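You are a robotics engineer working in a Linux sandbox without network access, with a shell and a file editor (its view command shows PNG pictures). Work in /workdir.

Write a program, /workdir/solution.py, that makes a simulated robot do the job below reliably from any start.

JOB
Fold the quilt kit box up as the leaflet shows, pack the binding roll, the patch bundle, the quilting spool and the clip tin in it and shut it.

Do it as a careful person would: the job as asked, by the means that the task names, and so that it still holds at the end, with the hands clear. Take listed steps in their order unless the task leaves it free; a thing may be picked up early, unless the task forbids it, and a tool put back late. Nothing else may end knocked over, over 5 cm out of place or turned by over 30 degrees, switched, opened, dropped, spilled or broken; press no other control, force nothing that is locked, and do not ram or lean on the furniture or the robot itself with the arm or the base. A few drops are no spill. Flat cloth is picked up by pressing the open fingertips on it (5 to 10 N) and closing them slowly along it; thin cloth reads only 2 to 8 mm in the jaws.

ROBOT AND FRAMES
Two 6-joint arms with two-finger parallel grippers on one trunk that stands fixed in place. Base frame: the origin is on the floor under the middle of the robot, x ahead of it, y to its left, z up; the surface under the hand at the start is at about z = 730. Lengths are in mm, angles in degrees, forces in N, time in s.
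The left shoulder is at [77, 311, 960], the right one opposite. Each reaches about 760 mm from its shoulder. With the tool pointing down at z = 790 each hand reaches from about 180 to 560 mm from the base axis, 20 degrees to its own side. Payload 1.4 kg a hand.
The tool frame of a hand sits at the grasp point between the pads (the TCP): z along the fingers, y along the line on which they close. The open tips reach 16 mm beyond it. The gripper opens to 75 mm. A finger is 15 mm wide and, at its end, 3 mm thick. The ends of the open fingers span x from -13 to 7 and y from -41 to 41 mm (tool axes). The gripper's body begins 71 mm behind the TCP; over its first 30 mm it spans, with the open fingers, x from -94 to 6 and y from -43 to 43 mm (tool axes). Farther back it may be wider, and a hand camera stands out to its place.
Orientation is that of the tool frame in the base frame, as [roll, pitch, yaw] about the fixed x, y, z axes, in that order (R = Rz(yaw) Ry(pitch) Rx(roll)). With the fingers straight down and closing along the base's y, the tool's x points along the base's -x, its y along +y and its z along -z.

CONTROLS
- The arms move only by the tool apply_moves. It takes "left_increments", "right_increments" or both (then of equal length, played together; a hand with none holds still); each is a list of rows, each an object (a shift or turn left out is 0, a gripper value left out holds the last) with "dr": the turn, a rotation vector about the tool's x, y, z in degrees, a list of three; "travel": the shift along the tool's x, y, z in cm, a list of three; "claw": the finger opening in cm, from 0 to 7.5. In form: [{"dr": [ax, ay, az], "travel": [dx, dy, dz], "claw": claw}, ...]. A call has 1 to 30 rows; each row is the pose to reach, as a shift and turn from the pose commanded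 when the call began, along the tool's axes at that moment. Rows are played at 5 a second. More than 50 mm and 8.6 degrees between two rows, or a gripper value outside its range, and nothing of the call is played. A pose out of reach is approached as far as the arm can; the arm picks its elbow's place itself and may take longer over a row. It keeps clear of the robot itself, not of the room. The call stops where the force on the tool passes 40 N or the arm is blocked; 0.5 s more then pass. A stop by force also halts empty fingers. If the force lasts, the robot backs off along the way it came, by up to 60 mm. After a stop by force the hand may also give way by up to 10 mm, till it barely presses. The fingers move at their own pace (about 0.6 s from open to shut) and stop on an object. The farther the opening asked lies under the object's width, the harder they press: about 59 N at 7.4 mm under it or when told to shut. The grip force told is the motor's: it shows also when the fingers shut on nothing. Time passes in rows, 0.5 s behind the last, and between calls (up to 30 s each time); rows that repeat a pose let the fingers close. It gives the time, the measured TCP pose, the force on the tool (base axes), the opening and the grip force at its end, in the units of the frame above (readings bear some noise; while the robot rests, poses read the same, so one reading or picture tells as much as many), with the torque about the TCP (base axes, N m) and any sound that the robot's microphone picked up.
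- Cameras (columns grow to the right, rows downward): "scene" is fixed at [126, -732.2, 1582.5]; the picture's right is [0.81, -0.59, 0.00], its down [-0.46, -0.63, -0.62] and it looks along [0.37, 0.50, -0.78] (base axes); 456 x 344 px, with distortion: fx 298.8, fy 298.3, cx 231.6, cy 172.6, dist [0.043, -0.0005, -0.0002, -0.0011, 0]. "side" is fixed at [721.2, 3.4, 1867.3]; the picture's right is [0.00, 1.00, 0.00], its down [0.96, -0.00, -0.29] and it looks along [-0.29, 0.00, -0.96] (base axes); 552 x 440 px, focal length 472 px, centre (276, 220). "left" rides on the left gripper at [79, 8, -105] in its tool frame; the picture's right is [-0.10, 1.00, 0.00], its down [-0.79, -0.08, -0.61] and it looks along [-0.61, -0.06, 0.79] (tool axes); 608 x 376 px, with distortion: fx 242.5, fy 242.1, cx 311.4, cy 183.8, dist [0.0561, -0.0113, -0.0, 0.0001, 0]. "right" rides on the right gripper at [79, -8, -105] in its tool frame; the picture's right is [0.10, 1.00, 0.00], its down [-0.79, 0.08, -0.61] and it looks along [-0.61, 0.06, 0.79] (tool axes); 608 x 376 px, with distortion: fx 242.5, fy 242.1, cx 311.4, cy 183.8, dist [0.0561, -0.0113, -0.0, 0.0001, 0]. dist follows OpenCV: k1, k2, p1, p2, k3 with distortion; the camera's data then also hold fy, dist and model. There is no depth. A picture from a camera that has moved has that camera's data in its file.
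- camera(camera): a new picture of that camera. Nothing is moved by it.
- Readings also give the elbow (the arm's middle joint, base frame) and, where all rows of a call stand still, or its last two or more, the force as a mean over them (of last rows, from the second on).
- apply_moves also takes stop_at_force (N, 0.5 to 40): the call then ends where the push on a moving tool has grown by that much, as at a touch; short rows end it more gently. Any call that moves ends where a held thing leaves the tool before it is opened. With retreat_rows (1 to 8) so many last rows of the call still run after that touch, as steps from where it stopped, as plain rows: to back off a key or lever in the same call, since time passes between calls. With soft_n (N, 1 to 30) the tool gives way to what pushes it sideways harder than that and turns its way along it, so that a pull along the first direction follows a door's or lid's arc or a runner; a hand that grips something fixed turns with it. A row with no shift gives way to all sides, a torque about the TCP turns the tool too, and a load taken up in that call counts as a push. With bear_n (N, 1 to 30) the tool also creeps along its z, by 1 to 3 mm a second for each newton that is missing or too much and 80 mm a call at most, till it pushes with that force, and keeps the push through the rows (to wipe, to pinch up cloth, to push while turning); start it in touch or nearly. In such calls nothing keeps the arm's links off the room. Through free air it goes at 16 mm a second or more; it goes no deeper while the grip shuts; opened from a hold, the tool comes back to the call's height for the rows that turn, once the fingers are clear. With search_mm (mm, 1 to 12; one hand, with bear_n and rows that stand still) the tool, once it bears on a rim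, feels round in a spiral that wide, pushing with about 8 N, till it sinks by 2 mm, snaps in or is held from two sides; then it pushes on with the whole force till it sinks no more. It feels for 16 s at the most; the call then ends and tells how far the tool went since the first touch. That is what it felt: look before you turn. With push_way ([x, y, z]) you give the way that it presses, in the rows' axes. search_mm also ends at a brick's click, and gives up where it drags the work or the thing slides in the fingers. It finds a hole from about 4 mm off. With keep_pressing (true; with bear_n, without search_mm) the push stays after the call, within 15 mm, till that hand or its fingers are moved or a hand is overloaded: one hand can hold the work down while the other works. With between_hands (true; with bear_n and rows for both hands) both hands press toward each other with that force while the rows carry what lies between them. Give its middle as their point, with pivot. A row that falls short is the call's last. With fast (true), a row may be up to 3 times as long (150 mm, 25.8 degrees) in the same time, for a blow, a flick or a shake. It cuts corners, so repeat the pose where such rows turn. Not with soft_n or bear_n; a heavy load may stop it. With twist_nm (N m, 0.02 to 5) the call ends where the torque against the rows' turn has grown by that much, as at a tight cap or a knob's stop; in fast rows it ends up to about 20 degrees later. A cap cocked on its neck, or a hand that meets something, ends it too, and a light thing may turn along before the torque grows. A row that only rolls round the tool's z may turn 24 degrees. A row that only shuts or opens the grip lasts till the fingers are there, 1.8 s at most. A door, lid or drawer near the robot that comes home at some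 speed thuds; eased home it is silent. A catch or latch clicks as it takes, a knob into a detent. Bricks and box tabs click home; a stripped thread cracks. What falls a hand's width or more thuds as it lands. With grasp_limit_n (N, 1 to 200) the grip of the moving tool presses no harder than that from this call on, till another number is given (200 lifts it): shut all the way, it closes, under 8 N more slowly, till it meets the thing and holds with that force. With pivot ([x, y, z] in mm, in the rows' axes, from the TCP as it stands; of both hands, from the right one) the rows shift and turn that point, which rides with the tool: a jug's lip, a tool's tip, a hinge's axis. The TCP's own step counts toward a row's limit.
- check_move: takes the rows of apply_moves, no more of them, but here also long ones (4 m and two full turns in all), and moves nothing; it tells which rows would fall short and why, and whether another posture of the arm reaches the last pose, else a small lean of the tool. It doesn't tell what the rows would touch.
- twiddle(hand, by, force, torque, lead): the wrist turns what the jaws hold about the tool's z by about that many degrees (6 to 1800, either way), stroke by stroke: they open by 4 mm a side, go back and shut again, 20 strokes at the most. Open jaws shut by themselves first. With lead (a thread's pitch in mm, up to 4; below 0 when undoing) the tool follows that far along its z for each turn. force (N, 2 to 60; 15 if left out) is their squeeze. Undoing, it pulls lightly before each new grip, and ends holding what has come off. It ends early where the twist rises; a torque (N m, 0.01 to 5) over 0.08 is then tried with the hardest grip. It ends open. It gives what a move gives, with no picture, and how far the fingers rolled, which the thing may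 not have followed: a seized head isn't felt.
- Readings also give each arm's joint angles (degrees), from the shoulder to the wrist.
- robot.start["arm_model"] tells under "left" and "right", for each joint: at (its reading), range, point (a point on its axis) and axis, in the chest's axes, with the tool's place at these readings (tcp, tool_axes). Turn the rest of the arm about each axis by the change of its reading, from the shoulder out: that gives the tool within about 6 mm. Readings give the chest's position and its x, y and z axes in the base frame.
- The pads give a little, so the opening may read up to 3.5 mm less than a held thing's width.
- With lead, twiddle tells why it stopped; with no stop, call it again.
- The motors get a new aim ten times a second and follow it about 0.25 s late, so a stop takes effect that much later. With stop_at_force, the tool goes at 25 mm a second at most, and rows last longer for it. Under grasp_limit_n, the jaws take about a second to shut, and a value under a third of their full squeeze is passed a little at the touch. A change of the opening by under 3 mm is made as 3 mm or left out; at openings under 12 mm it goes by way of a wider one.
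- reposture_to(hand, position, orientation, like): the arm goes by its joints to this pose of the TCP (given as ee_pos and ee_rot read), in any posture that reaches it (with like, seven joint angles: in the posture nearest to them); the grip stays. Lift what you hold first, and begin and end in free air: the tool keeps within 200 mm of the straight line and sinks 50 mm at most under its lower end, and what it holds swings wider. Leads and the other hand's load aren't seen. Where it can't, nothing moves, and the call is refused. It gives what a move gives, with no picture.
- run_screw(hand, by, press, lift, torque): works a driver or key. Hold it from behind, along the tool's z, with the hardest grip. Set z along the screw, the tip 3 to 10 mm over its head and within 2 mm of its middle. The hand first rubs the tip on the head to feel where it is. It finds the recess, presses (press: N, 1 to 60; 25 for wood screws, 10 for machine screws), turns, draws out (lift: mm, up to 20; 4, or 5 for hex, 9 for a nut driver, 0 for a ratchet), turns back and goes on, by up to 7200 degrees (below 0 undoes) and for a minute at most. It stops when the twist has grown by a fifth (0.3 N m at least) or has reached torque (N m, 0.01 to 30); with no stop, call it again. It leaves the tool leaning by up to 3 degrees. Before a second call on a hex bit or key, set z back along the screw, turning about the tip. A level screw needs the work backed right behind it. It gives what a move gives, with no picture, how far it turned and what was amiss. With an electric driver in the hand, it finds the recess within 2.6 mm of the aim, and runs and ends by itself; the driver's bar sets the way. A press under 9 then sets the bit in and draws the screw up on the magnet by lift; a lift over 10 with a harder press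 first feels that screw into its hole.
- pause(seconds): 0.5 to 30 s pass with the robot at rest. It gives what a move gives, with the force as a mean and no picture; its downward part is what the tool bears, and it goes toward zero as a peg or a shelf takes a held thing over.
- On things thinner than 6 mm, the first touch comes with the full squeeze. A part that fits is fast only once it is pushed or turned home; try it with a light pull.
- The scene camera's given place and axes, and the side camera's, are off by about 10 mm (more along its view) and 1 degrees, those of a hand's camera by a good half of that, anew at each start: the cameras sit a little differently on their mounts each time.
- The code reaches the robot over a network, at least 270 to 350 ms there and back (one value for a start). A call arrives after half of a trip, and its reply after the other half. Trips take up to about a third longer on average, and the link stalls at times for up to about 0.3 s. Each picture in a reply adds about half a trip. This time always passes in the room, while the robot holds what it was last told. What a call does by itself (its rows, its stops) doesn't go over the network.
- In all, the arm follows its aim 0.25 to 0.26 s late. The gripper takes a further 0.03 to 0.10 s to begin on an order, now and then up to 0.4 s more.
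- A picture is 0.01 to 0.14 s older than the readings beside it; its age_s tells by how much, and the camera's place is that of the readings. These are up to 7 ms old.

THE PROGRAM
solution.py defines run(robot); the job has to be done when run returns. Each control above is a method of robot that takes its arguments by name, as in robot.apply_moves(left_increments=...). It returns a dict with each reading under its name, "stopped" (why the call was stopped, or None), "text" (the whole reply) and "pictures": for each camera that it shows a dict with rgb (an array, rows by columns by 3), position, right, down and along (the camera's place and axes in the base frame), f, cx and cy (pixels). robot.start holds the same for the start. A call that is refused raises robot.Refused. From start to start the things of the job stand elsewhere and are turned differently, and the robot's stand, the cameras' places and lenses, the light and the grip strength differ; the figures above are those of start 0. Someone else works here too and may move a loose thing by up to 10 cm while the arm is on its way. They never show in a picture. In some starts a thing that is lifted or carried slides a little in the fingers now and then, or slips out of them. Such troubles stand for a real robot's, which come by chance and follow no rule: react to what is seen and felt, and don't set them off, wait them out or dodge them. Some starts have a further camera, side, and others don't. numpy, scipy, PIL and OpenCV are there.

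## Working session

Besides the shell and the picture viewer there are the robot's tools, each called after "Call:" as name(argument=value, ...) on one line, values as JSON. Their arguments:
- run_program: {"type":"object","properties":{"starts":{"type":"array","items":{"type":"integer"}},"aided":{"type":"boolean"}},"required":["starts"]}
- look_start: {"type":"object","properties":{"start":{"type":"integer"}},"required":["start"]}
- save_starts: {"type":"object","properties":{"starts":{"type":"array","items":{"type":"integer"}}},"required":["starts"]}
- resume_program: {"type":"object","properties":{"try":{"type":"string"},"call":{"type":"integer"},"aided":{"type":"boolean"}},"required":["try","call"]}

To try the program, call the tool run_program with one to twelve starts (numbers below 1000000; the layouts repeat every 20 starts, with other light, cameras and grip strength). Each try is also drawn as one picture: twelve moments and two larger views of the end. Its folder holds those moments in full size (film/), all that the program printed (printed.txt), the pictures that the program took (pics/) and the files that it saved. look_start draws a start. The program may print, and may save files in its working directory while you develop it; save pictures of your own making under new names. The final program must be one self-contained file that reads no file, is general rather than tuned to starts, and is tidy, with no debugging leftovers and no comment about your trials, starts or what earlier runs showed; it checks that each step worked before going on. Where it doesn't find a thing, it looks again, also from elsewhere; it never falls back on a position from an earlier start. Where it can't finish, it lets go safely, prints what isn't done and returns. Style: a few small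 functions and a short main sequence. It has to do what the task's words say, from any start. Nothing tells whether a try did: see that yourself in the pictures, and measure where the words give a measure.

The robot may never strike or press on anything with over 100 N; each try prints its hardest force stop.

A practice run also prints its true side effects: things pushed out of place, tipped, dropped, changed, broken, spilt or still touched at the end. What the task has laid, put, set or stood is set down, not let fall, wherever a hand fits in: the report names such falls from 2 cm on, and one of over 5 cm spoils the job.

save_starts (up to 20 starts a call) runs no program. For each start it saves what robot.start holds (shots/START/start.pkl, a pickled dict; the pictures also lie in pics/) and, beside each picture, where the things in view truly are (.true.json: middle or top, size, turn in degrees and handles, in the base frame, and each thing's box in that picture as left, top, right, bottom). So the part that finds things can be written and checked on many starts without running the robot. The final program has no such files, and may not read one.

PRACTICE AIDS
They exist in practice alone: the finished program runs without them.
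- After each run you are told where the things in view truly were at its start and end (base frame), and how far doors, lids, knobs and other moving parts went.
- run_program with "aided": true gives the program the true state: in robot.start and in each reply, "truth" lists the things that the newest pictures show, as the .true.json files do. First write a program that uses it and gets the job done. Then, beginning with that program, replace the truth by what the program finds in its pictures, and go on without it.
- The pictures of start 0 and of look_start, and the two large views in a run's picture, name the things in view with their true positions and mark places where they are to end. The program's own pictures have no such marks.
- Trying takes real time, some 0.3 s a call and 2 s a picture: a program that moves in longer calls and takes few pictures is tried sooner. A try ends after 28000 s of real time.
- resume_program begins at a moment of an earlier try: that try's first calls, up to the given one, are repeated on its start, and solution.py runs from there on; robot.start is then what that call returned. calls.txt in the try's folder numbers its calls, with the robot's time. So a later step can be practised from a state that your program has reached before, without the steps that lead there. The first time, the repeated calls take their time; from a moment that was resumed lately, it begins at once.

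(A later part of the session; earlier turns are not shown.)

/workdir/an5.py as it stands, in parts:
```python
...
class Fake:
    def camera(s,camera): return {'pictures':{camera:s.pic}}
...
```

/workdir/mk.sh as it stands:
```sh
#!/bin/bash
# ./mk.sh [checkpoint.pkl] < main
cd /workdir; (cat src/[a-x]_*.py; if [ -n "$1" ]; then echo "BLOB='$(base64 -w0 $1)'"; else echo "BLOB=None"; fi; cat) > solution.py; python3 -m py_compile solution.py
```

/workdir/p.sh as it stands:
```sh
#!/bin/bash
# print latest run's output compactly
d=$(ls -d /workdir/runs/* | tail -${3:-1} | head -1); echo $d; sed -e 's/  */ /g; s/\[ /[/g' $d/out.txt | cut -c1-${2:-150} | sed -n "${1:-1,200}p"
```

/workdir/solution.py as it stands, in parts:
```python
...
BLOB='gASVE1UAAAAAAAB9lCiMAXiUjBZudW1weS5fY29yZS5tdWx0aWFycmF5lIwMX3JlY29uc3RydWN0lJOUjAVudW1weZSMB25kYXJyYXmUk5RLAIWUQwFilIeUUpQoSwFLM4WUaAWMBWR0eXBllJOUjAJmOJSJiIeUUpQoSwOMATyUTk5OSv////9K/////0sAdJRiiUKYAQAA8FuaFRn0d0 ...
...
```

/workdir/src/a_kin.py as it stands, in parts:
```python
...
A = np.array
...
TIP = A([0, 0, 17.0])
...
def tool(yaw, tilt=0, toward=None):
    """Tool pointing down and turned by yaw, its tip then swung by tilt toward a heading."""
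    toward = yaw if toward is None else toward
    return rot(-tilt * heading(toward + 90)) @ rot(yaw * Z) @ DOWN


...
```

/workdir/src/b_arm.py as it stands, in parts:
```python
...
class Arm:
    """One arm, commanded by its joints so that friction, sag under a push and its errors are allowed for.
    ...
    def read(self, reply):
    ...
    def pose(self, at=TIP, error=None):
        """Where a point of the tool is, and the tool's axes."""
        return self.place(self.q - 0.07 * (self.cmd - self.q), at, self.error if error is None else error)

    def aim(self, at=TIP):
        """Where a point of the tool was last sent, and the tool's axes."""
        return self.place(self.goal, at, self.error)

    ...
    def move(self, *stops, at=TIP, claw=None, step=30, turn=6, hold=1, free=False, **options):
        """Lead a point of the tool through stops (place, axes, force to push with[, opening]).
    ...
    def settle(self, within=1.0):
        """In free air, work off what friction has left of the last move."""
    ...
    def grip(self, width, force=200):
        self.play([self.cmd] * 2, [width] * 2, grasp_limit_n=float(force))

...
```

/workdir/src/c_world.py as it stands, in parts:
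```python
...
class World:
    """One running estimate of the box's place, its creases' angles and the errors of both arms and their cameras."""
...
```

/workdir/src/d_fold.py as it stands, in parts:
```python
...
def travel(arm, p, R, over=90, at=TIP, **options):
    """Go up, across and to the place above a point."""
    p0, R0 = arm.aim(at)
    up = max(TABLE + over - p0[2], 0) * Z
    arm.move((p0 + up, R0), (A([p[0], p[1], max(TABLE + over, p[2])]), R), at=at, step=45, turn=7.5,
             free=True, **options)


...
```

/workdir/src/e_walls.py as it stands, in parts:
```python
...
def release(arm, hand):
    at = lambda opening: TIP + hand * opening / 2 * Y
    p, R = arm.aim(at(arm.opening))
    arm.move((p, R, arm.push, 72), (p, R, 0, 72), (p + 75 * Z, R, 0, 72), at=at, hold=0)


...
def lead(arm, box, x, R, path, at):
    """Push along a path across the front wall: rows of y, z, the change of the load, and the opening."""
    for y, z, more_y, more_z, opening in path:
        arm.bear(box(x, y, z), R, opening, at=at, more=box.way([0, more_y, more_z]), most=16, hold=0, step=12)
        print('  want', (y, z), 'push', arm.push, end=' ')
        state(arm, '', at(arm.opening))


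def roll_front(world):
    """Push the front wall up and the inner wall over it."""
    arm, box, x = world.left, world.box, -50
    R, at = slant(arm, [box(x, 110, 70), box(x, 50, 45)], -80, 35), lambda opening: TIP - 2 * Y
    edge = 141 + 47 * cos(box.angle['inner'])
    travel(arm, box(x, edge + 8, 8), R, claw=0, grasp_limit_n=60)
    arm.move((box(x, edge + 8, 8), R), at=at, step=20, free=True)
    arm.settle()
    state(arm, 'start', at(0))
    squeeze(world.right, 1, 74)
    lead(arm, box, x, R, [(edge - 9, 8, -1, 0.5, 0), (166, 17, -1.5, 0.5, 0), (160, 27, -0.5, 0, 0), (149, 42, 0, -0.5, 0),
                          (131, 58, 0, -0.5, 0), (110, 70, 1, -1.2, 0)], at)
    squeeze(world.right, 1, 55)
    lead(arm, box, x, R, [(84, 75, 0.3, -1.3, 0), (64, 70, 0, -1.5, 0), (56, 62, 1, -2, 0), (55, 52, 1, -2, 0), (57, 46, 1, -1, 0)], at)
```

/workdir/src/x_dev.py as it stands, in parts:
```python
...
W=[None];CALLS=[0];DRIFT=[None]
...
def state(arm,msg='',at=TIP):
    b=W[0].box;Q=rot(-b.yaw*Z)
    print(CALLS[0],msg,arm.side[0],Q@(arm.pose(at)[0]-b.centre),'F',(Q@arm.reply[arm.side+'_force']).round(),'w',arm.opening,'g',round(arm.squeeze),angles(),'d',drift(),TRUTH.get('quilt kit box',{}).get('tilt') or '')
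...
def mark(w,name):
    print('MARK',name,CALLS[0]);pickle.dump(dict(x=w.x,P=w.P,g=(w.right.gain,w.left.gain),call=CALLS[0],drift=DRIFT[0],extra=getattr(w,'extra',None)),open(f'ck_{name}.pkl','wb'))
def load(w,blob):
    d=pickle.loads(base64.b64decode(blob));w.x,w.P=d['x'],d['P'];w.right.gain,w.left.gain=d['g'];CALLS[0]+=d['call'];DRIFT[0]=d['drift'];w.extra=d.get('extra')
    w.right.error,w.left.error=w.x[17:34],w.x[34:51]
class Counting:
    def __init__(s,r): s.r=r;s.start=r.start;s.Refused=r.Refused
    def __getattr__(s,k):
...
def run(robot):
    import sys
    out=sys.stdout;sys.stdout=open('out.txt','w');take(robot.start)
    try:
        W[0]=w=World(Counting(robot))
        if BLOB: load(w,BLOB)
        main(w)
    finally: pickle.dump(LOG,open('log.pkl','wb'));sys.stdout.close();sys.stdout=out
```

```bash
cd /workdir
cat >> src/e_walls.py <<'E'


def lock_front(world):
    """Pinch the inner wall against the front wall till its tabs are in their slots."""
    arm, box, x = world.right, world.box, 45
    R, at = tool(box.yaw), lambda opening: TIP - opening / 2 * Y
    release(arm, 1)
    travel(arm, box(x, 63, 85), R, at=at(28), claw=28, grasp_limit_n=200)
    arm.move((box(x, 63, 62), R), at=at, free=True)
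    arm.settle()
    state(arm, 'over', at(28))
    lead(arm, box, x, R, [(63, 46, 0, -5, 27), (63, 39, 0, -5, 25), (64, 31, 0, -2, 23), (67, 24, 0, 0, 20), (71, 18, 0, 0, 15), (74, 14, 0, 0, 11)], at)
    arm.grip(0)
    state(arm, 'shut')
E
./mk.sh runs/051_start16/ck_rolled.pkl <<'EOF'
def main(w):
    R,L=w.right,w.left
    b=w.box
    p,Q=L.pose();L.move((p,Q,A([0,1,-9.])))
    p,Q=R.pose(TIP+28*Y);R.move((p,Q,-20*Z),at=TIP+28*Y)
    lock_front(w);mark(w,'pinched')
    p,Q=R.aim()
    for f in (15,25):
        R.move((p-4*Z,Q,-f*Z));state(R,'down')
    w.robot.camera(camera='scene');w.robot.camera(camera='right')
EOF
```

```text
(no output)
```

Call:
resume_program(try="051_start16", call=259, aided=true)

```text
start 16: the program ran to its end; ended at 521 s after 23 calls; force stops 0; side effects: kit box front is still touched; kit box inner is still touched; kit box roll is still touched; picture: runs/052_start16/film.png
truly, at the start (base frame, mm): quilt kit box middle [431.0, -170.0, 731.0], turned 176.0 degrees; binding roll middle [299.0, 189.0, 753.0], turned -90.0 degrees; quilt kit box inside top [431.0, -172.0, 733.0], turned 176.0 degrees; patch bundle middle [423.0, 125.0, 749.0], turned -86.0 degrees; quilting spool middle [326.0, 117.0, 755.0], turned -90.0 degrees; clip tin middle [401.0, 195.0, 747.0], turned -93.0 degrees; quilt kit box right front ear middle [321.0, -52.0, 731.0], turned to -0.0 degrees (shut 90.0, open 0.0); quilt kit box right side middle [313.0, -161.0, 731.0], turned to 0.0 degrees (shut 90.0, open 0.0); parts board middle [361.0, 157.0, 734.0], turned -90.0 degrees; quilt kit box front wall middle [439.0, -61.0, 731.0], turned to -0.0 degrees (shut 90.0, open 0.0); quilt kit box right back ear middle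 [305.0, -270.0, 731.0], turned to 0.0 degrees (shut 90.0, open 0.0); quilt kit box wall top middle [441.0, -33.0, 731.0], turned to -0.0 degrees (shut 90.0, open 0.0); quilt kit box inner wall middle [444.0, -5.0, 731.0], turned to -0.0 degrees (shut 90.0, open 0.0); quilt kit box back wall middle [423.0, -279.0, 731.0], turned to -0.0 degrees (shut 90.0, open 0.0); quilt kit box right lid wing middle [307.0, -378.0, 731.0], turned to 0.0 degrees (shut 90.0, open 0.0); quilt kit box left front ear middle [558.0, -69.0, 731.0], turned to -0.0 degrees (shut 90.0, open 0.0)
truly, at the end (base frame, mm): quilt kit box middle [379.0, -212.0, 732.0], turned 179.0 degrees; binding roll middle [299.0, 189.0, 753.0], turned -90.0 degrees; quilt kit box inside top [379.0, -214.0, 733.0], turned 179.0 degrees; patch bundle middle [423.0, 125.0, 749.0], turned -86.0 degrees; quilting spool middle [326.0, 117.0, 755.0], turned -90.0 degrees; clip tin middle [401.0, 195.0, 747.0], turned -93.0 degrees; quilt kit box left front ear middle [445.0, -133.0, 757.0], turned to 90.0 degrees (shut 90.0, open 0.0); quilt kit box right front ear middle [315.0, -131.0, 757.0], turned to 90.0 degrees (shut 90.0, open 0.0); quilt kit box inner wall middle [380.0, -135.0, 760.0], turned to 121.3 degrees (shut 90.0, open 0.0); quilt kit box front wall middle [380.0, -128.0, 757.0], turned to 90.6 degrees (shut 90.0, open 0.0); quilt kit box wall top middle [380.0, -132.0, 783.0], turned to 58.1 degrees (shut 90.0, open 0.0); quilt kit box left side middle [473.0, -214.0, 757.0], turned to 88.7 degrees (shut 90.0, open 0.0); quilt kit box right side middle [285.0, -211.0, 757.0], turned to 88.8 degrees (shut 90.0, open 0.0); quilt kit box right back ear middle [310.0, -301.0, 757.0], turned to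 71.0 degrees (shut 90.0, open 0.0); quilt kit box left back ear middle [446.0, -305.0, 757.0], turned to 66.4 degrees (shut 90.0, open 0.0); quilt kit box back wall middle [377.0, -322.0, 732.0], turned to -0.1 degrees (shut 90.0, open 0.0)
truly, parts that move: quilt kit box right front ear turns from 90 (shut) to 0 (open) degrees: -0 at the start, -34.2 to 162.2 on the way, 90 at the end; quilt kit box right side turns from 90 (shut) to 0 (open) degrees: 0 at the start, 0 to 88.8 on the way, 88.8 at the end; quilt kit box front wall turns from 90 (shut) to 0 (open) degrees: -0 at the start, -0 to 91.1 on the way, 90.6 at the end; quilt kit box right back ear turns from 90 (shut) to 0 (open) degrees: 0 at the start, 0 to 71.2 on the way, 71 at the end; quilt kit box wall top turns from 90 (shut) to 0 (open) degrees: -0 at the start, -0.2 to 58.1 on the way, 58.1 at the end; quilt kit box inner wall turns from 90 (shut) to 0 (open) degrees: -0 at the start, -0 to 131.5 on the way, 121.3 at the end; quilt kit box back wall turns from 90 (shut) to 0 (open) degrees: -0 at the start, -0.2 to -0 on the way, -0.1 at the end; quilt kit box right lid wing turns from 90 (shut) to 0 (open) degrees: 0 at the start, 0 to 0.1 on the way, 0.1 at the end
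```

```bash
cd /workdir && ./p.sh 1,90 190
```

```text
/workdir/runs/052_start16
269 over r [48.1 62.7 62.4] F [-8. -5. 0.] w 27.7 g 0 front=85 top=20 inner=67 side-=84 front ear-=89 back ear-=71 side+=85 front ear+=89 back ear+=66 d [-6.9 -1.5 0.5] 
 want (63, 46) push [-0.2 -0.4 -6.5] 270 r [49.3 67. 52.3] F [-0. -1. 10.] w 27.7 g 0 front=81 inner=95 d [-6.9 -1.5 0.5] 
 want (63, 39) push [-0.3 -0.4 -7.3] 271 r [41.4 61.4 23.7] F [1. 0. 7.] w 24.6 g 2 front=90 inner=131 side-=88 side+=88 d [-10.9 3.5 -1.2] 
 want (64, 31) push [-0.1 -0.4 -7.2] 272 r [41.2 62.9 23.1] F [-0. -0. 8.] w 23.0 g 8 d [-10.9 3.5 -1.2] 
 want (67, 24) push [0.2 -0.3 -7.1] 273 r [40.7 65.5 23. ] F [-2. -2. 9.] w 21.1 g 10 top=25 d [-10.9 3.5 -1.2] 
 want (71, 18) push [0.8 -0.2 -8.3] 274 r [40.4 70.7 21.8] F [-2. -1. 11.] w 16.0 g 10 top=38 inner=127 d [-11.9 4.5 -1.9] 
 want (74, 14) push [1.4 -0.2 -10.2] 275 r [40.5 74.4 20.2] F [-2. -1. 14.] w 12.1 g 10 top=48 inner=124 d [-11.9 4.5 -1.9] 
276 shut r [40.8 82.5 19.3] F [-1. -0. 12.] w 8.2 g 50 top=56 inner=123 d [-11.9 4.5 -2.3] 
MARK pinched 276
! 277 right ['right hand out of reach, approached as far as the arm can: row 2 (row 2: the arm would meet the other arm; short by 13.0 mm and 2.0 degrees)']
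278 down r [40.9 82.5 18.8] F [0. -0. 3.] w 8.2 g 50 d [-11.9 5.5 -1.9] 
! 279 right ['right hand out of reach, approached as far as the arm can: row 6 (row 6: the arm would meet the other arm; short by 8.0 mm and 1.0 degrees)']
280 down r [41.1 81.7 18.5] F [1. 1. 4.] w 8.2 g 50 d [-11.9 5.5 -2.3] 
```

```bash
cd /workdir && cat > lg.py <<'E'
import pickle,sys,glob,numpy as np
np.set_printoptions(precision=1,suppress=True,linewidth=200)
d=sorted(glob.glob('runs/*'))[-int(sys.argv[1])];L=pickle.load(open(d+'/log.pkl','rb'));keys=sys.argv[2].split(',')
for i,e in enumerate(L):
    o=e['o'];t={x['name'][14:]:x for x in o.get('truth') or []}
    print(i,e['side'][0],round(o['clock'],1),'L',np.array(o['left_ee_pos']),np.array(o['left_force']).round(),'R',np.array(o['right_ee_pos']),np.array(o['right_force']).round(),o['right_opening'],[t[k]['now'] if k in t else None for k in keys],{k:v for k,v in o.items() if 'sound' in k or 'heard' in k})
E
python3 lg.py 1 "front wall,wall top,inner wall,right side,left side,right front ear,left front ear"; ls runs/052_start16/pics | tail -5
```

```text
0 l 489.7 L [ 333.8 -144.   808.6] [ 3. -4.  7.] R [ 458.2 -263.1  750.9] [-1. -1.  3.] 55.4 [91.1, 16.9, 52.8, 84.3, 84.8, 98.2, 99.3] {}
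1 r 491.8 L [ 333.8 -144.   808.5] [ 4. -4.  6.] R [ 457.2 -263.4  749.1] [-1. -0. 12.] 55.4 [91.0, 16.9, 52.9, 84.3, 84.8, 97.3, 98.2] {}
2 r 494.8 L [ 333.7 -143.8  808.5] [ 4. -4.  8.] R [ 471.4 -262.6  828.1] [-0.  0. -3.] 72.2 [90.9, 17.0, 53.3, 84.3, 84.8, 95.6, 96.4] {}
3 r 498.9 L [ 332.4 -142.7  808.4] [ 4. -2.  6.] R [ 424.8 -152.6  839.9] [-9. -8.  1.] 27.3 [88.6, 17.3, 56.6, 84.3, 84.7, 89.4, 89.4] {}
4 r 500.1 L [ 331.1 -140.4  806.2] [ 3. -3.  7.] R [ 430.2 -140.2  810.8] [ 2. -1.  2.] 27.7 [84.8, 19.6, 67.0, 84.3, 84.6, 88.8, 88.8] {}
5 r 501.6 L [ 331.1 -140.4  806.1] [ 1. -2.  7.] R [ 430.7 -134.   809.1] [ 2. -1.  2.] 27.7 [84.9, 19.6, 67.0, 84.3, 84.6, 88.8, 88.8] {}
6 r 502.9 L [ 331.1 -140.4  806.1] [ 2. -2.  6.] R [ 430.2 -134.2  809.3] [-3. -2.  1.] 27.7 [84.9, 19.6, 67.0, 84.3, 84.6, 88.8, 88.8] {}
7 r 504.4 L [ 331.1 -140.4  806.1] [ 2. -2.  6.] R [ 429.8 -134.1  808.6] [-8. -5.  0.] 27.7 [84.9, 19.6, 67.1, 84.3, 84.6, 88.8, 88.8] {}
8 r 505.6 L [ 331.2 -135.6  801. ] [ 0. -2.  4.] R [ 430.5 -130.6  797.3] [-0. -1. 10.] 27.7 [80.8, 19.9, 95.4, 84.6, 84.7, 88.2, 88.4] {}
9 r 507.3 L [ 331.2 -133.3  798.8] [ 0. -1.  5.] R [ 422.9 -137.6  768.6] [1. 0. 7.] 24.6 [90.3, 19.5, 130.7, 87.8, 87.7, 89.8, 89.8] {}
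10 r 508.8 L [ 331.2 -133.3  798.8] [ 1. -1.  2.] R [ 422.8 -136.9  767.9] [ 0. -0.  8.] 23.0 [90.4, 20.3, 131.5, 87.9, 87.8, 89.9, 89.9] {}
11 r 510.4 L [ 331.2 -133.2  798.5] [ 0. -2.  4.] R [ 422.5 -135.1  767.7] [-2. -2.  9.] 21.1 [90.5, 25.0, 130.7, 88.1, 88.0, 89.9, 89.9] {}
12 r 511.9 L [ 331.4 -133.2  798. ] [ 1. -2.  3.] R [ 422.4 -132.5  766.3] [-2. -1. 11.] 16.0 [90.5, 37.8, 127.2, 88.4, 88.3, 89.9, 89.9] {}
13 r 513.5 L [ 331.3 -133.1  797.6] [ 1. -2.  2.] R [ 422.6 -130.8  764.4] [-2. -1. 14.] 12.1 [90.5, 47.9, 124.4, 88.6, 88.5, 89.9, 89.9] {}
14 r 514.9 L [ 331.1 -132.9  797. ] [ 1. -2.  2.] R [ 422.8 -129.   763.5] [-1. -0. 12.] 8.2 [90.6, 56.5, 122.8, 88.7, 88.7, 90.0, 90.0] {}
15 r 516.1 L [ 331.1 -132.8  797. ] [ 1. -2.  4.] R [ 422.7 -129.1  762.8] [-2. -2. 17.] 8.2 [90.6, 57.2, 122.1, 88.8, 88.7, 90.0, 90.0] {}
16 r 519.2 L [ 331.2 -132.7  796.9] [ 1. -1.  4.] R [ 422.9 -130.2  761.9] [-6. -3. 22.] 8.2 [90.6, 57.9, 121.5, 88.8, 88.7, 90.0, 90.0] {}
329_scene.json
329_scene.png
330_right.json
330_right.png
```

```bash
cd /workdir
./mk.sh runs/052_start16/ck_pinched.pkl <<'EOF'
def main(w):
    R,L=w.right,w.left
    w.x[:3]+=[-5,4.5,-1.8];b=w.box
    p,Q=R.pose();R.move((p,Q,-5*Z))
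    state(R,'r')
    p,Q=L.pose();L.move((p+25*Z,Q))
    p=b(-64,80,56);Q=tool(10,28,-70)
    L.move((p+A([0,8,22]),Q),(p+A([0,2,7]),Q),free=True,step=15);L.settle();state(L,'over')
    R.grip(9);state(R,'r')
    for f in (4,10,16,22,28):
        L.move((p-f*0.1*Z,Q,A([0,-0.2,-1])*f));state(L,f'press {f}')
    R.grip(0);state(R,'r')
    R.grip(12);state(R,'r')
    w.robot.camera(camera='scene');w.robot.camera(camera='left')
    L.move((p+30*Z,Q));state(L,'up')
    R.grip(50);state(R,'r')
    p,Q=R.pose();R.move((p+A([0,-20,60]),Q));state(R,'r')
EOF
```

```text
(no output)
```

Call:
resume_program(try="052_start16", call=276, aided=true)

```text
start 16: the program ran to its end; ended at 543 s after 22 calls; force stops 0; side effects: kit box front is still touched; kit box inner is still touched; picture: runs/053_start16/film.png
truly, at the start (base frame, mm): quilt kit box middle [431.0, -170.0, 731.0], turned 176.0 degrees; binding roll middle [299.0, 189.0, 753.0], turned -90.0 degrees; quilt kit box inside top [431.0, -172.0, 733.0], turned 176.0 degrees; patch bundle middle [423.0, 125.0, 749.0], turned -86.0 degrees; quilting spool middle [326.0, 117.0, 755.0], turned -90.0 degrees; clip tin middle [401.0, 195.0, 747.0], turned -93.0 degrees; quilt kit box right front ear middle [321.0, -52.0, 731.0], turned to -0.0 degrees (shut 90.0, open 0.0); quilt kit box right side middle [313.0, -161.0, 731.0], turned to 0.0 degrees (shut 90.0, open 0.0); parts board middle [361.0, 157.0, 734.0], turned -90.0 degrees; quilt kit box front wall middle [439.0, -61.0, 731.0], turned to -0.0 degrees (shut 90.0, open 0.0); quilt kit box right back ear middle [305.0, -270.0, 731.0], turned to 0.0 degrees (shut 90.0, open 0.0); quilt kit box wall top middle [441.0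, -33.0, 731.0], turned to -0.0 degrees (shut 90.0, open 0.0); quilt kit box inner wall middle [444.0, -5.0, 731.0], turned to -0.0 degrees (shut 90.0, open 0.0); quilt kit box back wall middle [423.0, -279.0, 731.0], turned to -0.0 degrees (shut 90.0, open 0.0); quilt kit box right lid wing middle [307.0, -378.0, 731.0], turned to 0.0 degrees (shut 90.0, open 0.0); quilt kit box left front ear middle [558.0, -69.0, 731.0], turned to -0.0 degrees (shut 90.0, open 0.0)
truly, at the end (base frame, mm): quilt kit box middle [386.0, -211.0, 767.0], turned 176.0 degrees; binding roll middle [299.0, 189.0, 753.0], turned -90.0 degrees; quilt kit box inside top [385.0, -213.0, 768.0], turned 176.0 degrees; patch bundle middle [423.0, 125.0, 749.0], turned -86.0 degrees; quilting spool middle [326.0, 117.0, 755.0], turned -90.0 degrees; clip tin middle [401.0, 195.0, 747.0], turned -93.0 degrees; quilt kit box inner wall middle [380.0, -147.0, 818.0], turned to 91.7 degrees (shut 90.0, open 0.0); quilt kit box right front ear middle [321.0, -128.0, 787.0], turned to 88.8 degrees (shut 90.0, open 0.0); quilt kit box front wall middle [385.0, -125.0, 800.0], turned to 79.1 degrees (shut 90.0, open 0.0); quilt kit box wall top middle [380.0, -124.0, 827.0], turned to 33.3 degrees (shut 90.0, open 0.0); quilt kit box left side middle [473.0, -220.0, 810.0], turned to 88.7 degrees (shut 90.0, open 0.0); quilt kit box right side middle [289.0, -207.0, 773.0], turned to 88.9 degrees (shut 90.0, open 0.0); quilt kit box left back ear middle [443.0, -309.0, 796.0], turned to 66.3 degrees (shut 90.0, open 0.0); quilt kit box right back ear middle [310.0, -298.0, 769.0], turned to 70.8 degrees (shut 90.0, open 0.0); quilt kit box back wall middle [380.0, -320.0, 758.0], turned to 3.8 degrees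 (shut 90.0, open 0.0); quilt kit box lid middle [373.0, -424.0, 757.0], turned to 2.4 degrees (shut 90.0, open 0.0)
truly, parts that move: quilt kit box right front ear turns from 90 (shut) to 0 (open) degrees: -0 at the start, -0 to 99.1 on the way, 88.8 at the end; quilt kit box right side turns from 90 (shut) to 0 (open) degrees: 0 at the start, 0 to 88.9 on the way, 88.9 at the end; quilt kit box front wall turns from 90 (shut) to 0 (open) degrees: -0 at the start, -0 to 91.1 on the way, 79.1 at the end; quilt kit box right back ear turns from 90 (shut) to 0 (open) degrees: 0 at the start, 0 to 71.1 on the way, 70.8 at the end; quilt kit box wall top turns from 90 (shut) to 0 (open) degrees: -0 at the start, -0 to 57.8 on the way, 33.3 at the end; quilt kit box inner wall turns from 90 (shut) to 0 (open) degrees: -0 at the start, -0 to 131.5 on the way, 91.7 at the end; quilt kit box back wall turns from 90 (shut) to 0 (open) degrees: -0 at the start, -0.2 to 3.9 on the way, 3.8 at the end; quilt kit box right lid wing turns from 90 (shut) to 0 (open) degrees: 0 at the start, 0 to 0 on the way, 0 at the end
```

```bash
cd /workdir && ./p.sh 1,90 190
```

```text
/workdir/runs/053_start16
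279 r r [43.2 78.5 19.2] F [-0. 0. 0.] w 8.2 g 50 front=91 top=57 inner=122 side-=89 front ear-=90 back ear-=71 side+=89 front ear+=90 back ear+=66 d [-6.9 1. -0.1] 
284 over l [-74.5 97.4 40.9] F [-0. 2. -3.] w 0.0 g 33 d [-8.9 4. -1.2] 
285 r r [42.8 79.6 19.4] F [0. 1. -0.] w 10.5 g 9 top=54 d [-8.9 4. -1.2] 
286 press 4 l [-78.9 102.4 23.5] F [0. -0. 3.] w 0.0 g 33 top=56 d [-8.9 4. -1.2] 
287 press 10 l [-86.1 117.2 2.6] F [1. 1. 3.] w 0.0 g 33 d [-8.9 4. -1.2] 
288 press 16 l [-87. 119.7 -0.5] F [4. -1. 10.] w 0.0 g 33 d [-8.9 4. -1.2] 
289 press 22 l [-87. 119.2 0.2] F [3. -1. 16.] w 0.0 g 33 d [-8.9 4. -1.2] 
! 290 left ["left hand out of reach, approached as far as the arm can: row 1 (row 1: the arm would meet the robot's body; short by 15.0 mm and 2.0 degrees)"]
291 press 28 l [-86.3 118.6 0.4] F [-1. 1. 2.] w 0.0 g 33 d [-8.9 4. -1.2] 
292 r r [43. 80. 19.4] F [4. 2. -0.] w 8.2 g 57 d [-8.9 3. -1.2] 
293 r r [42.8 79.8 19.4] F [3. 2. 1.] w 10.9 g 9 top=52 d [-8.9 4. -0.5] 
296 up l [-62.6 81.7 82.7] F [-1. 0. -4.] w 0.0 g 33 top=55 d [-8.9 3. -0.5] 
297 r r [41.9 79.1 19. ] F [-1. -1. 0.] w 49.5 g 0 front=87 top=42 inner=102 d [-8.9 7. -0.5] 
298 r r [40.6 60.7 74.1] F [-1. 1. -5.] w 49.9 g 1 front=79 top=33 inner=92 back=4 d [0.1 2. -3.2] 13
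```

```bash
cd /workdir && python3 - <<'E'
s=open('src/x_dev.py').read()
s=s.replace("extra=getattr(w,'extra',None))","extra=getattr(w,'extra',None),arms=[(a.cmd,a.goal,a.lead,a.push) for a in (w.right,w.left)])")
s=s.replace("    w.right.error,w.left.error=w.x[17:34],w.x[34:51]\n","    w.right.error,w.left.error=w.x[17:34],w.x[34:51]\n    for a,v in zip((w.right,w.left),d.get('arms',[])): a.cmd,a.goal,a.lead,a.push=v\n")
s=s.replace("        W[0]=w=World(Counting(robot))\n","        keep=Arm.restart\n        if BLOB and 'arms' in pickle.loads(base64.b64decode(BLOB)): Arm.restart=lambda s:None\n        W[0]=w=World(Counting(robot));Arm.restart=keep\n")
open('src/x_dev.py','w').write(s)
import pickle,numpy as np
L=pickle.load(open('runs/052_start16/log.pkl','rb'));d=pickle.load(open('runs/052_start16/ck_pinched.pkl','rb'))
d['arms']=[(L[14]['cmd'],L[14]['goal'],np.zeros(6),np.array([1.4,0,-10.])),(L[0]['cmd'],L[0]['goal'],np.zeros(6),np.array([0,1,-9.]))]
pickle.dump(d,open('/tmp/ck.pkl','wb'))
E
./mk.sh /tmp/ck.pkl <<'EOF'
def main(w):
    R,L=w.right,w.left
    w.x[:3]+=[-5,4.5,-1.8];b=w.box
    state(R,'r');state(L,'l')
    p,Q=L.pose();L.move((p+25*Z,Q));state(L,'up')
    p=b(-60,80,56);Q=tool(10,28,-70)
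    L.move((p+A([0,8,22]),Q),(p+A([0,2,7]),Q),free=True,step=15);L.settle();state(L,'over')
    R.grip(9);state(R,'r')
    for f in (4,10,16,22,28):
        L.move((p-f*0.1*Z,Q,A([0,-0.2,-1])*f));state(L,f'press {f}')
        if L.pose()[0][2]<770: break
    R.grip(0);state(R,'r')
    R.grip(12);state(R,'r')
    w.robot.camera(camera='scene');w.robot.camera(camera='left')
    L.move((p+30*Z,Q));state(L,'up')
    R.grip(50);state(R,'r')
EOF
```

```text
(no output)
```

Call:
resume_program(try="052_start16", call=276, aided=true)

```text
start 16: the program ran to its end; ended at 534 s after 14 calls; force stops 0; side effects: kit box front is still touched; kit box inner is still touched; picture: runs/054_start16/film.png
truly, at the start (base frame, mm): quilt kit box middle [431.0, -170.0, 731.0], turned 176.0 degrees; binding roll middle [299.0, 189.0, 753.0], turned -90.0 degrees; quilt kit box inside top [431.0, -172.0, 733.0], turned 176.0 degrees; patch bundle middle [423.0, 125.0, 749.0], turned -86.0 degrees; quilting spool middle [326.0, 117.0, 755.0], turned -90.0 degrees; clip tin middle [401.0, 195.0, 747.0], turned -93.0 degrees; quilt kit box right front ear middle [321.0, -52.0, 731.0], turned to -0.0 degrees (shut 90.0, open 0.0); quilt kit box right side middle [313.0, -161.0, 731.0], turned to 0.0 degrees (shut 90.0, open 0.0); parts board middle [361.0, 157.0, 734.0], turned -90.0 degrees; quilt kit box front wall middle [439.0, -61.0, 731.0], turned to -0.0 degrees (shut 90.0, open 0.0); quilt kit box right back ear middle [305.0, -270.0, 731.0], turned to 0.0 degrees (shut 90.0, open 0.0); quilt kit box wall top middle [441.0, -33.0, 731.0], turned to -0.0 degrees (shut 90.0, open 0.0); quilt kit box inner wall middle [444.0, -5.0, 731.0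], turned to -0.0 degrees (shut 90.0, open 0.0); quilt kit box back wall middle [423.0, -279.0, 731.0], turned to -0.0 degrees (shut 90.0, open 0.0); quilt kit box right lid wing middle [307.0, -378.0, 731.0], turned to 0.0 degrees (shut 90.0, open 0.0); quilt kit box left front ear middle [558.0, -69.0, 731.0], turned to -0.0 degrees (shut 90.0, open 0.0)
truly, at the end (base frame, mm): quilt kit box middle [380.0, -203.0, 732.0], turned 180.0 degrees; binding roll middle [299.0, 189.0, 753.0], turned -90.0 degrees; quilt kit box inside top [380.0, -205.0, 733.0], turned 180.0 degrees; patch bundle middle [423.0, 125.0, 749.0], turned -86.0 degrees; quilting spool middle [326.0, 117.0, 755.0], turned -90.0 degrees; clip tin middle [401.0, 195.0, 747.0], turned -93.0 degrees; quilt kit box front wall middle [381.0, -113.0, 756.0], turned to 76.6 degrees (shut 90.0, open 0.0); quilt kit box inner wall middle [381.0, -134.0, 780.0], turned to 85.0 degrees (shut 90.0, open 0.0); quilt kit box wall top middle [381.0, -109.0, 784.0], turned to 34.1 degrees (shut 90.0, open 0.0); quilt kit box right front ear middle [316.0, -121.0, 757.0], turned to 88.6 degrees (shut 90.0, open 0.0); quilt kit box left side middle [475.0, -204.0, 757.0], turned to 87.2 degrees (shut 90.0, open 0.0); quilt kit box right side middle [286.0, -203.0, 757.0], turned to 88.9 degrees (shut 90.0, open 0.0); quilt kit box left back ear middle [449.0, -295.0, 758.0], turned to 66.2 degrees (shut 90.0, open 0.0); quilt kit box back wall middle [380.0, -312.0, 731.0], turned to 0.1 degrees (shut 90.0, open 0.0); quilt kit box right back ear middle [312.0, -293.0, 757.0], turned to 70.7 degrees (shut 90.0, open 0.0); parts board middle [361.0, 157.0, 734.0], turned -90.0 degrees
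truly, parts that move: quilt kit box right front ear turns from 90 (shut) to 0 (open) degrees: -0 at the start, -0 to 90 on the way, 88.6 at the end; quilt kit box right side turns from 90 (shut) to 0 (open) degrees: 0 at the start, 0 to 88.9 on the way, 88.9 at the end; quilt kit box front wall turns from 90 (shut) to 0 (open) degrees: -0 at the start, -0 to 90.6 on the way, 76.6 at the end; quilt kit box right back ear turns from 90 (shut) to 0 (open) degrees: 0 at the start, 0 to 71 on the way, 70.7 at the end; quilt kit box wall top turns from 90 (shut) to 0 (open) degrees: -0 at the start, -0 to 59.2 on the way, 34.1 at the end; quilt kit box inner wall turns from 90 (shut) to 0 (open) degrees: -0 at the start, -0 to 122.8 on the way, 85 at the end; quilt kit box back wall turns from 90 (shut) to 0 (open) degrees: -0 at the start, -0.2 to 0.1 on the way, 0.1 at the end; quilt kit box right lid wing turns from 90 (shut) to 0 (open) degrees: 0 at the start, 0 to 0 on the way, 0 at the end
```

```bash
cd /workdir && ./p.sh 1,90 190
```

```text
/workdir/runs/054_start16
276 r r [43.3 79. 19.1] F [0. 0. 13.] w 8.2 g 50 front=91 top=56 inner=123 side-=89 front ear-=90 back ear-=71 side+=89 back ear+=66 d [-6.9 0. -0.5] 
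276 l l [-49.6 67.3 52.3] F [1. -2. 3.] w 0.0 g 33 d [-6.9 0. -0.5] 
! 277 left ['left hand out of reach, approached as far as the arm can: row 1 (row 1: the arm would meet the other arm; short by 7.0 mm and 1.0 degrees)']
278 up l [-49.7 69.4 50.5] F [3. -4. 0.] w 0.0 g 33 d [-6.9 1. -0.1] 
282 over l [-67.5 100.3 48.7] F [4. -3. -2.] w 0.0 g 33 d [-7.9 2. -1.2] 
283 r r [44.5 79.4 3.8] F [-1. 1. 7.] w 9.8 g 8 inner=121 d [-5.9 0. 0.1] 
284 press 4 l [-74.8 106.1 31.6] F [1. -0. 2.] w 0.0 g 32 top=59 d [-5.9 0. 0.6] 
285 r r [44.6 79.6 3.7] F [0. 1. 5.] w 8.6 g 59 d [-5.9 0. 0.6] 
286 r r [44.8 78.6 5.3] F [-1. 0. -1.] w 10.9 g 6 top=56 d [-5.9 1. -0.1] 
289 up l [-65. 94.7 72.1] F [1. 1. -4.] w 0.0 g 33 d [-5.9 1. -0.1] 
290 r r [44.9 78.2 5.3] F [0. -0. -1.] w 49.9 g 1 front=77 top=34 inner=85 d [-5.9 10. 0.6] 
```

```bash
cd /workdir && python3 - <<'E'
s=open('src/e_walls.py').read()
a=s.index('def lock_front')
s=s[:a]+'''def lock_front(world):
    """Pinch the inner wall against the front wall till its tabs are in their slots."""
    arm, box, x = world.right, world.box, 55
    R, at = tool(box.yaw, 15, box.yaw + 180), lambda opening: TIP - opening / 2 * Y
    release(arm, 1)
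    travel(arm, box(x, 60, 85), R, at=at(31), claw=31, grasp_limit_n=200)
    arm.move((box(x, 60, 58), R), at=at, free=True)
    arm.settle()
    state(arm, 'over', at(31))
    lead(arm, box, x, R, [(60, 44, 0, -4, 29), (62, 37, 0, -3, 26), (64, 30, 0, 0, 23)], at)
    p, Q = world.left.pose()
    world.left.move((p + A([0, 15, 30]), Q), (p + A([-10, 45, 45]), Q))
    state(world.left, 'left up')
    lead(arm, box, x, R, [(67, 24, 0, 0, 20), (71, 22, 0, 2, 15), (74, 22, 0, 2, 9)], at)
    state(arm, 'shut')
'''
open('src/e_walls.py','w').write(s)
import pickle,numpy as np
L=pickle.load(open('runs/051_start16/log.pkl','rb'));d=pickle.load(open('runs/051_start16/ck_ears.pkl','rb'))
print([l for l in open('runs/051_start16/calls.txt') if l.split()[0].strip(':.') in('243','244','245')])
print([(i,e['side'][0],round(e['o']['clock'],1)) for i,e in enumerate(L)])
E
```

```text
['243 462.9 s apply_moves\n', '244 464.1 s apply_moves\n', '245 465.3 s apply_moves\n']
[(0, 'r', 427.4), (1, 'l', 429.8), (2, 'l', 431.7), (3, 'l', 432.9), (4, 'l', 434.1), (5, 'l', 435.4), (6, 'l', 436.6), (7, 'l', 437.8), (8, 'l', 439.0), (9, 'l', 441.3), (10, 'r', 444.3), (11, 'r', 446.3), (12, 'r', 447.9), (13, 'r', 450.4), (14, 'r', 452.0), (15, 'l', 454.5), (16, 'l', 456.3), (17, 'l', 457.7), (18, 'l', 459.2), (19, 'l', 460.4), (20, 'l', 461.6), (21, 'l', 462.9), (22, 'l', 464.1), (23, 'l', 465.3), (24, 'l', 467.7), (25, 'l', 469.7), (26, 'l', 471.8), (27, 'r', 473.4), (28, 'l', 474.7), (29, 'l', 475.9), (30, 'l', 476.9), (31, 'l', 478.1), (32, 'l', 479.3), (33, 'l', 480.8), (34, 'r', 482.4), (35, 'l', 483.8), (36, 'l', 485.0), (37, 'l', 486.0), (38, 'l', 487.0), (39, 'l', 488.0)]
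```

```bash
cd /workdir
python3 - <<'E'
import pickle,numpy as np
L=pickle.load(open('runs/051_start16/log.pkl','rb'));d=pickle.load(open('runs/051_start16/ck_ears.pkl','rb'))
d['arms']=[(L[14]['cmd'],L[14]['goal'],np.zeros(6),np.array([0,0,-20.])),(L[24]['cmd'],L[24]['goal'],np.zeros(6),np.zeros(3))];d['call']=246
pickle.dump(d,open('runs/051_start16/ck_ears.pkl','wb'))
s=open('src/e_walls.py').read()
s=s.replace("(84, 75, 0.3, -1.3, 0), (64, 70, 0, -1.5, 0), (56, 62, 1, -2, 0), (55, 52, 1, -2, 0), (57, 46, 1, -1, 0)","(86, 74, 0.3, -1.3, 0), (68, 69, 0, -1.5, 0), (62, 62, 0.5, -2.5, 0), (60, 53, 1.5, -2, 0), (61, 46, 1.5, -1, 0), (63, 41, 1, 0, 0)")
s=s.replace("""travel(arm, box(x, 60, 85), R, at=at(31), claw=31, grasp_limit_n=200)
    arm.move((box(x, 60, 58), R), at=at, free=True)""","""travel(arm, box(x, 64, 85), R, at=at(27), claw=27, grasp_limit_n=200)
    arm.move((box(x, 64, 55), R), at=at, free=True)""")
s=s.replace("[(60, 44, 0, -4, 29), (62, 37, 0, -3, 26), (64, 30, 0, 0, 23)]","[(64, 42, 0, -3, 25), (66, 37, 0, -3, 21)]")
s=s.replace("[(67, 24, 0, 0, 20), (71, 22, 0, 2, 15), (74, 22, 0, 2, 9)]","[(69, 34, 0, -1, 18), (72, 31, 0, 0, 15), (74, 28, 0, 0, 12), (76, 25, 0, 0, 9), (76, 22, 0, 0, 4)]")
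open('src/e_walls.py','w').write(s)
E
./mk.sh runs/051_start16/ck_ears.pkl <<'EOF'
def main(w):
    R,L=w.right,w.left
    roll_front(w);mark(w,'rolled')
    lock_front(w);mark(w,'pinched')
    w.robot.camera(camera='scene');w.robot.camera(camera='left')
    R.grip(40);state(R,'open')
EOF
```

```text
(no output)
```

Call:
resume_program(try="051_start16", call=246, aided=true)

```text
start 16: the program ran to its end; ended at 516 s after 32 calls; force stops 0; side effects: kit box inner is still touched; kit box left side is still touched; picture: runs/055_start16/film.png
truly, at the start (base frame, mm): quilt kit box middle [431.0, -170.0, 731.0], turned 176.0 degrees; binding roll middle [299.0, 189.0, 753.0], turned -90.0 degrees; quilt kit box inside top [431.0, -172.0, 733.0], turned 176.0 degrees; patch bundle middle [423.0, 125.0, 749.0], turned -86.0 degrees; quilting spool middle [326.0, 117.0, 755.0], turned -90.0 degrees; clip tin middle [401.0, 195.0, 747.0], turned -93.0 degrees; quilt kit box right front ear middle [321.0, -52.0, 731.0], turned to -0.0 degrees (shut 90.0, open 0.0); quilt kit box right side middle [313.0, -161.0, 731.0], turned to 0.0 degrees (shut 90.0, open 0.0); parts board middle [361.0, 157.0, 734.0], turned -90.0 degrees; quilt kit box front wall middle [439.0, -61.0, 731.0], turned to -0.0 degrees (shut 90.0, open 0.0); quilt kit box right back ear middle [305.0, -270.0, 731.0], turned to 0.0 degrees (shut 90.0, open 0.0); quilt kit box wall top middle [441.0, -33.0, 731.0], turned to -0.0 degrees (shut 90.0, open 0.0); quilt kit box inner wall middle [444.0, -5.0, 731.0], turned to -0.0 degrees (shut 90.0, open 0.0); quilt kit box back wall middle [423.0, -279.0, 731.0], turned to -0.0 degrees (shut 90.0, open 0.0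); quilt kit box right lid wing middle [307.0, -378.0, 731.0], turned to 0.0 degrees (shut 90.0, open 0.0); quilt kit box left front ear middle [558.0, -69.0, 731.0], turned to -0.0 degrees (shut 90.0, open 0.0)
truly, at the end (base frame, mm): quilt kit box middle [386.0, -213.0, 732.0], turned 180.0 degrees; binding roll middle [299.0, 189.0, 753.0], turned -90.0 degrees; quilt kit box inside top [386.0, -215.0, 733.0], turned 180.0 degrees; patch bundle middle [423.0, 125.0, 749.0], turned -86.0 degrees; quilting spool middle [326.0, 117.0, 755.0], turned -90.0 degrees; clip tin middle [401.0, 195.0, 747.0], turned -93.0 degrees; quilt kit box left front ear middle [451.0, -132.0, 757.0], turned to 89.4 degrees (shut 90.0, open 0.0); quilt kit box wall top middle [386.0, -131.0, 782.0], turned to 85.6 degrees (shut 90.0, open 0.0); quilt kit box inner wall middle [386.0, -149.0, 763.0], turned to 58.6 degrees (shut 90.0, open 0.0); quilt kit box front wall middle [386.0, -128.0, 757.0], turned to 87.6 degrees (shut 90.0, open 0.0); quilt kit box right front ear middle [322.0, -132.0, 757.0], turned to 89.5 degrees (shut 90.0, open 0.0); quilt kit box left side middle [480.0, -213.0, 757.0], turned to 89.2 degrees (shut 90.0, open 0.0); quilt kit box right side middle [292.0, -213.0, 757.0], turned to 90.0 degrees (shut 90.0, open 0.0); quilt kit box left back ear middle [454.0, -305.0, 757.0], turned to 66.4 degrees (shut 90.0, open 0.0); quilt kit box back wall middle [386.0, -322.0, 732.0], turned to 0.0 degrees (shut 90.0, open 0.0); quilt kit box right back ear middle [319.0, -303.0, 756.0], turned to 71.0 degrees (shut 90.0, open 0.0)
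truly, parts that move: quilt kit box right front ear turns from 90 (shut) to 0 (open) degrees: -0 at the start, -34.2 to 162.2 on the way, 89.5 at the end; quilt kit box right side turns from 90 (shut) to 0 (open) degrees: 0 at the start, 0 to 90 on the way, 90 at the end; quilt kit box front wall turns from 90 (shut) to 0 (open) degrees: -0 at the start, -0 to 91.1 on the way, 87.6 at the end; quilt kit box right back ear turns from 90 (shut) to 0 (open) degrees: 0 at the start, 0 to 71.2 on the way, 71 at the end; quilt kit box wall top turns from 90 (shut) to 0 (open) degrees: -0 at the start, -0.2 to 97 on the way, 85.6 at the end; quilt kit box inner wall turns from 90 (shut) to 0 (open) degrees: -0 at the start, -0 to 73.5 on the way, 58.6 at the end; quilt kit box back wall turns from 90 (shut) to 0 (open) degrees: -0 at the start, -0.1 to 0.4 on the way, 0 at the end; quilt kit box right lid wing turns from 90 (shut) to 0 (open) degrees: 0 at the start, 0 to 0.1 on the way, 0.1 at the end
```

```bash
cd /workdir && ./p.sh 1,90 190
```

```text
/workdir/runs/055_start16
slant 35
249 start l [-49.3 191.2 8.3] F [-0. -1. 3.] w 0.0 g 33 inner=24 side-=85 front ear-=83 back ear-=71 side+=84 front ear+=88 back ear+=67 d [-5.9 0.5 -0.6] 
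 want (np.float64(174.52516253524405), 8) push [0.1 -3. -1.2] 251 l [-49.5 180.3 9.1] F [-4. 8. 5.] w 0.0 g 33 d [-5.9 0.5 -0.1] 
 want (166, 17) push [0. -7. -1.3] 252 l [-50.4 179. 10.8] F [-0. 9. -1.] w 0.0 g 33 inner=28 d [-5.9 0.5 -0.1] 
 want (160, 27) push [0.1 -6.3 -0.9] 253 l [-50.5 154.1 29.5] F [-0. 4. -2.] w 0.0 g 32 front=4 top=9 inner=48 d [-6.9 -1.5 0.4] 
 want (149, 42) push [-0.1 -4.9 0.1] 254 l [-50.2 147.1 38.2] F [0. 6. -5.] w 0.0 g 33 front=12 d [-6.9 -1.5 0.4] 
 want (131, 58) push [-0.2 -4.5 0.3] 255 l [-49.8 130.9 55.8] F [0. 4. -5.] w 0.0 g 33 front=28 top=11 inner=51 d [-6.9 -1.5 0.4] 
 want (110, 70) push [-0.2 -3.7 -1.5] 256 l [-49.6 109.2 72.7] F [-5. 10. 2.] w 0.0 g 33 front=50 top=9 inner=44 d [-6.9 -1.5 0.5] 
 want (86, 74) push [0.2 -3.3 -2.3] 258 l [-54.7 88.1 69.6] F [-6. 9. 3.] w 0.0 g 33 front=74 top=6 inner=35 front ear-=87 d [-5.9 -1.5 0.5] 
 want (68, 69) push [0.6 -3.5 -4.1] 259 l [-54. 67.9 69.8] F [-5. 9. 6.] w 0.0 g 33 front=90 front ear-=90 front ear+=90 d [-5.9 -1.5 0.5] 
 want (62, 62) push [1.3 -4.2 -8. ] 260 l [-54.2 63.1 66.6] F [-6. 10. 10.] w 0.0 g 33 top=13 inner=48 front ear-=93 front ear+=93 d [-5.9 -1.5 0.5] 
 want (60, 53) push [1.9 -3.1 -11.1] 261 l [-54. 57.1 59.4] F [-5. 8. 11.] w 0.0 g 33 top=39 inner=54 front ear-=99 front ear+=100 d [-5.9 -1.5 0.5] 
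 want (61, 46) push [1.8 -0.7 -12.8] 262 l [-48. 51.9 56.6] F [-2. 1. 14.] w 0.0 g 33 top=50 inner=52 d [-5.9 -1.5 0.5] 
 want (63, 41) push [1.7 1.6 -13.5] 263 l [-46.9 50.3 55.2] F [-4. -0. 17.] w 0.0 g 33 inner=55 d [-5.9 -1.5 0.5] 
MARK rolled 263
266 over r [54.6 61.5 55.6] F [2. 0. 3.] w 26.9 g 0 front=88 top=84 inner=47 side-=88 front ear-=91 side+=88 front ear+=91 d [-5.9 -1.5 0.5] 
 want (64, 42) push [0.4 0.3 -2.7] 267 r [52. 61.5 40.9] F [-1. -0. 4.] w 24.2 g 1 top=92 inner=45 d [-5.9 -1.5 0.5] 
 want (66, 37) push [0.5 0.6 -6. ] 268 r [53.4 63.4 38.7] F [3. 0. 10.] w 22.2 g 0 top=96 inner=47 d [-5.9 -1.5 0.5] 
269 left up l [-55.3 98.1 95.3] F [6. -6. -3.] w 0.0 g 33 inner=56 d [-11.9 6.5 -3.5] 
! 270 right ['stopped in row 1 (right hand): the held thing left the tool; the commanded pose is now the measured one']
 want (69, 34) push [0.4 0. 0.2] 271 r [51.5 68.7 33.4] F [0. -0. 1.] w 17.6 g 4 inner=61 d [-11.9 5.5 -3.5] 
 want (72, 31) push [0.1 0.3 -0.6] 272 r [57.2 70.2 34.6] F [-12. -4. 2.] w 16.4 g 11 inner=63 d [-3.9 5.5 -2.3] 
 want (74, 28) push [-0.3 0.7 -2.1] 273 r [57.4 70.8 34.6] F [-3. -1. 4.] w 15.6 g 31 top=94 inner=66 d [-3.9 4.5 -1.9] 
 want (76, 25) push [-0.7 1.4 -4. ] 274 r [56.7 71.5 33.6] F [-4. -1. 6.] w 14.8 g 56 top=90 inner=72 d [-4.9 3.5 -1.2] 
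 want (76, 22) push [-1.3 2.2 -6.5] 275 r [57.9 70.3 33.4] F [6. 4. 11.] w 14.4 g 59 d [-4.9 3.5 -1.2] 
275 shut r [57.9 77.5 33.2] F [6. 4. 11.] w 14.4 g 59 d [-4.9 3.5 -1.2] 
MARK pinched 275
278 open r [54.8 77.8 28.1] F [2. 1. 8.] w 39.8 g 1 top=86 inner=59 d [-4.9 4.5 -1.2] 
```

```bash
cd /workdir
./mk.sh runs/055_start16/ck_pinched.pkl <<'EOF'
def main(w):
    R,L=w.right,w.left
    w.x[:3]+=[1,3,-0.7];b=w.box
    Q=R.aim()[1];at=lambda o:TIP+o/2*Y
    state(R,'outer',at(R.opening))
    R.move((b(55,86,33),Q,0,27),at=at);state(R,'open',at(R.opening))
    R.move((b(55,86,13),Q,0,27),at=at,step=8);state(R,'down',at(R.opening))
    for o in (22,18,14,10,6):
        R.move((b(55,86,13),Q,0,o),at=at);state(R,'close',at(R.opening))
    mark(w,'shut')
    R.move((b(55,86,10),Q,-12*Z,6),at=at);state(R,'push',at(R.opening))
    R.move((b(55,86,13),Q,0,40),at=at);state(R,'open',at(R.opening))
    w.robot.camera(camera='scene');w.robot.camera(camera='left')
EOF
```

```text
(no output)
```

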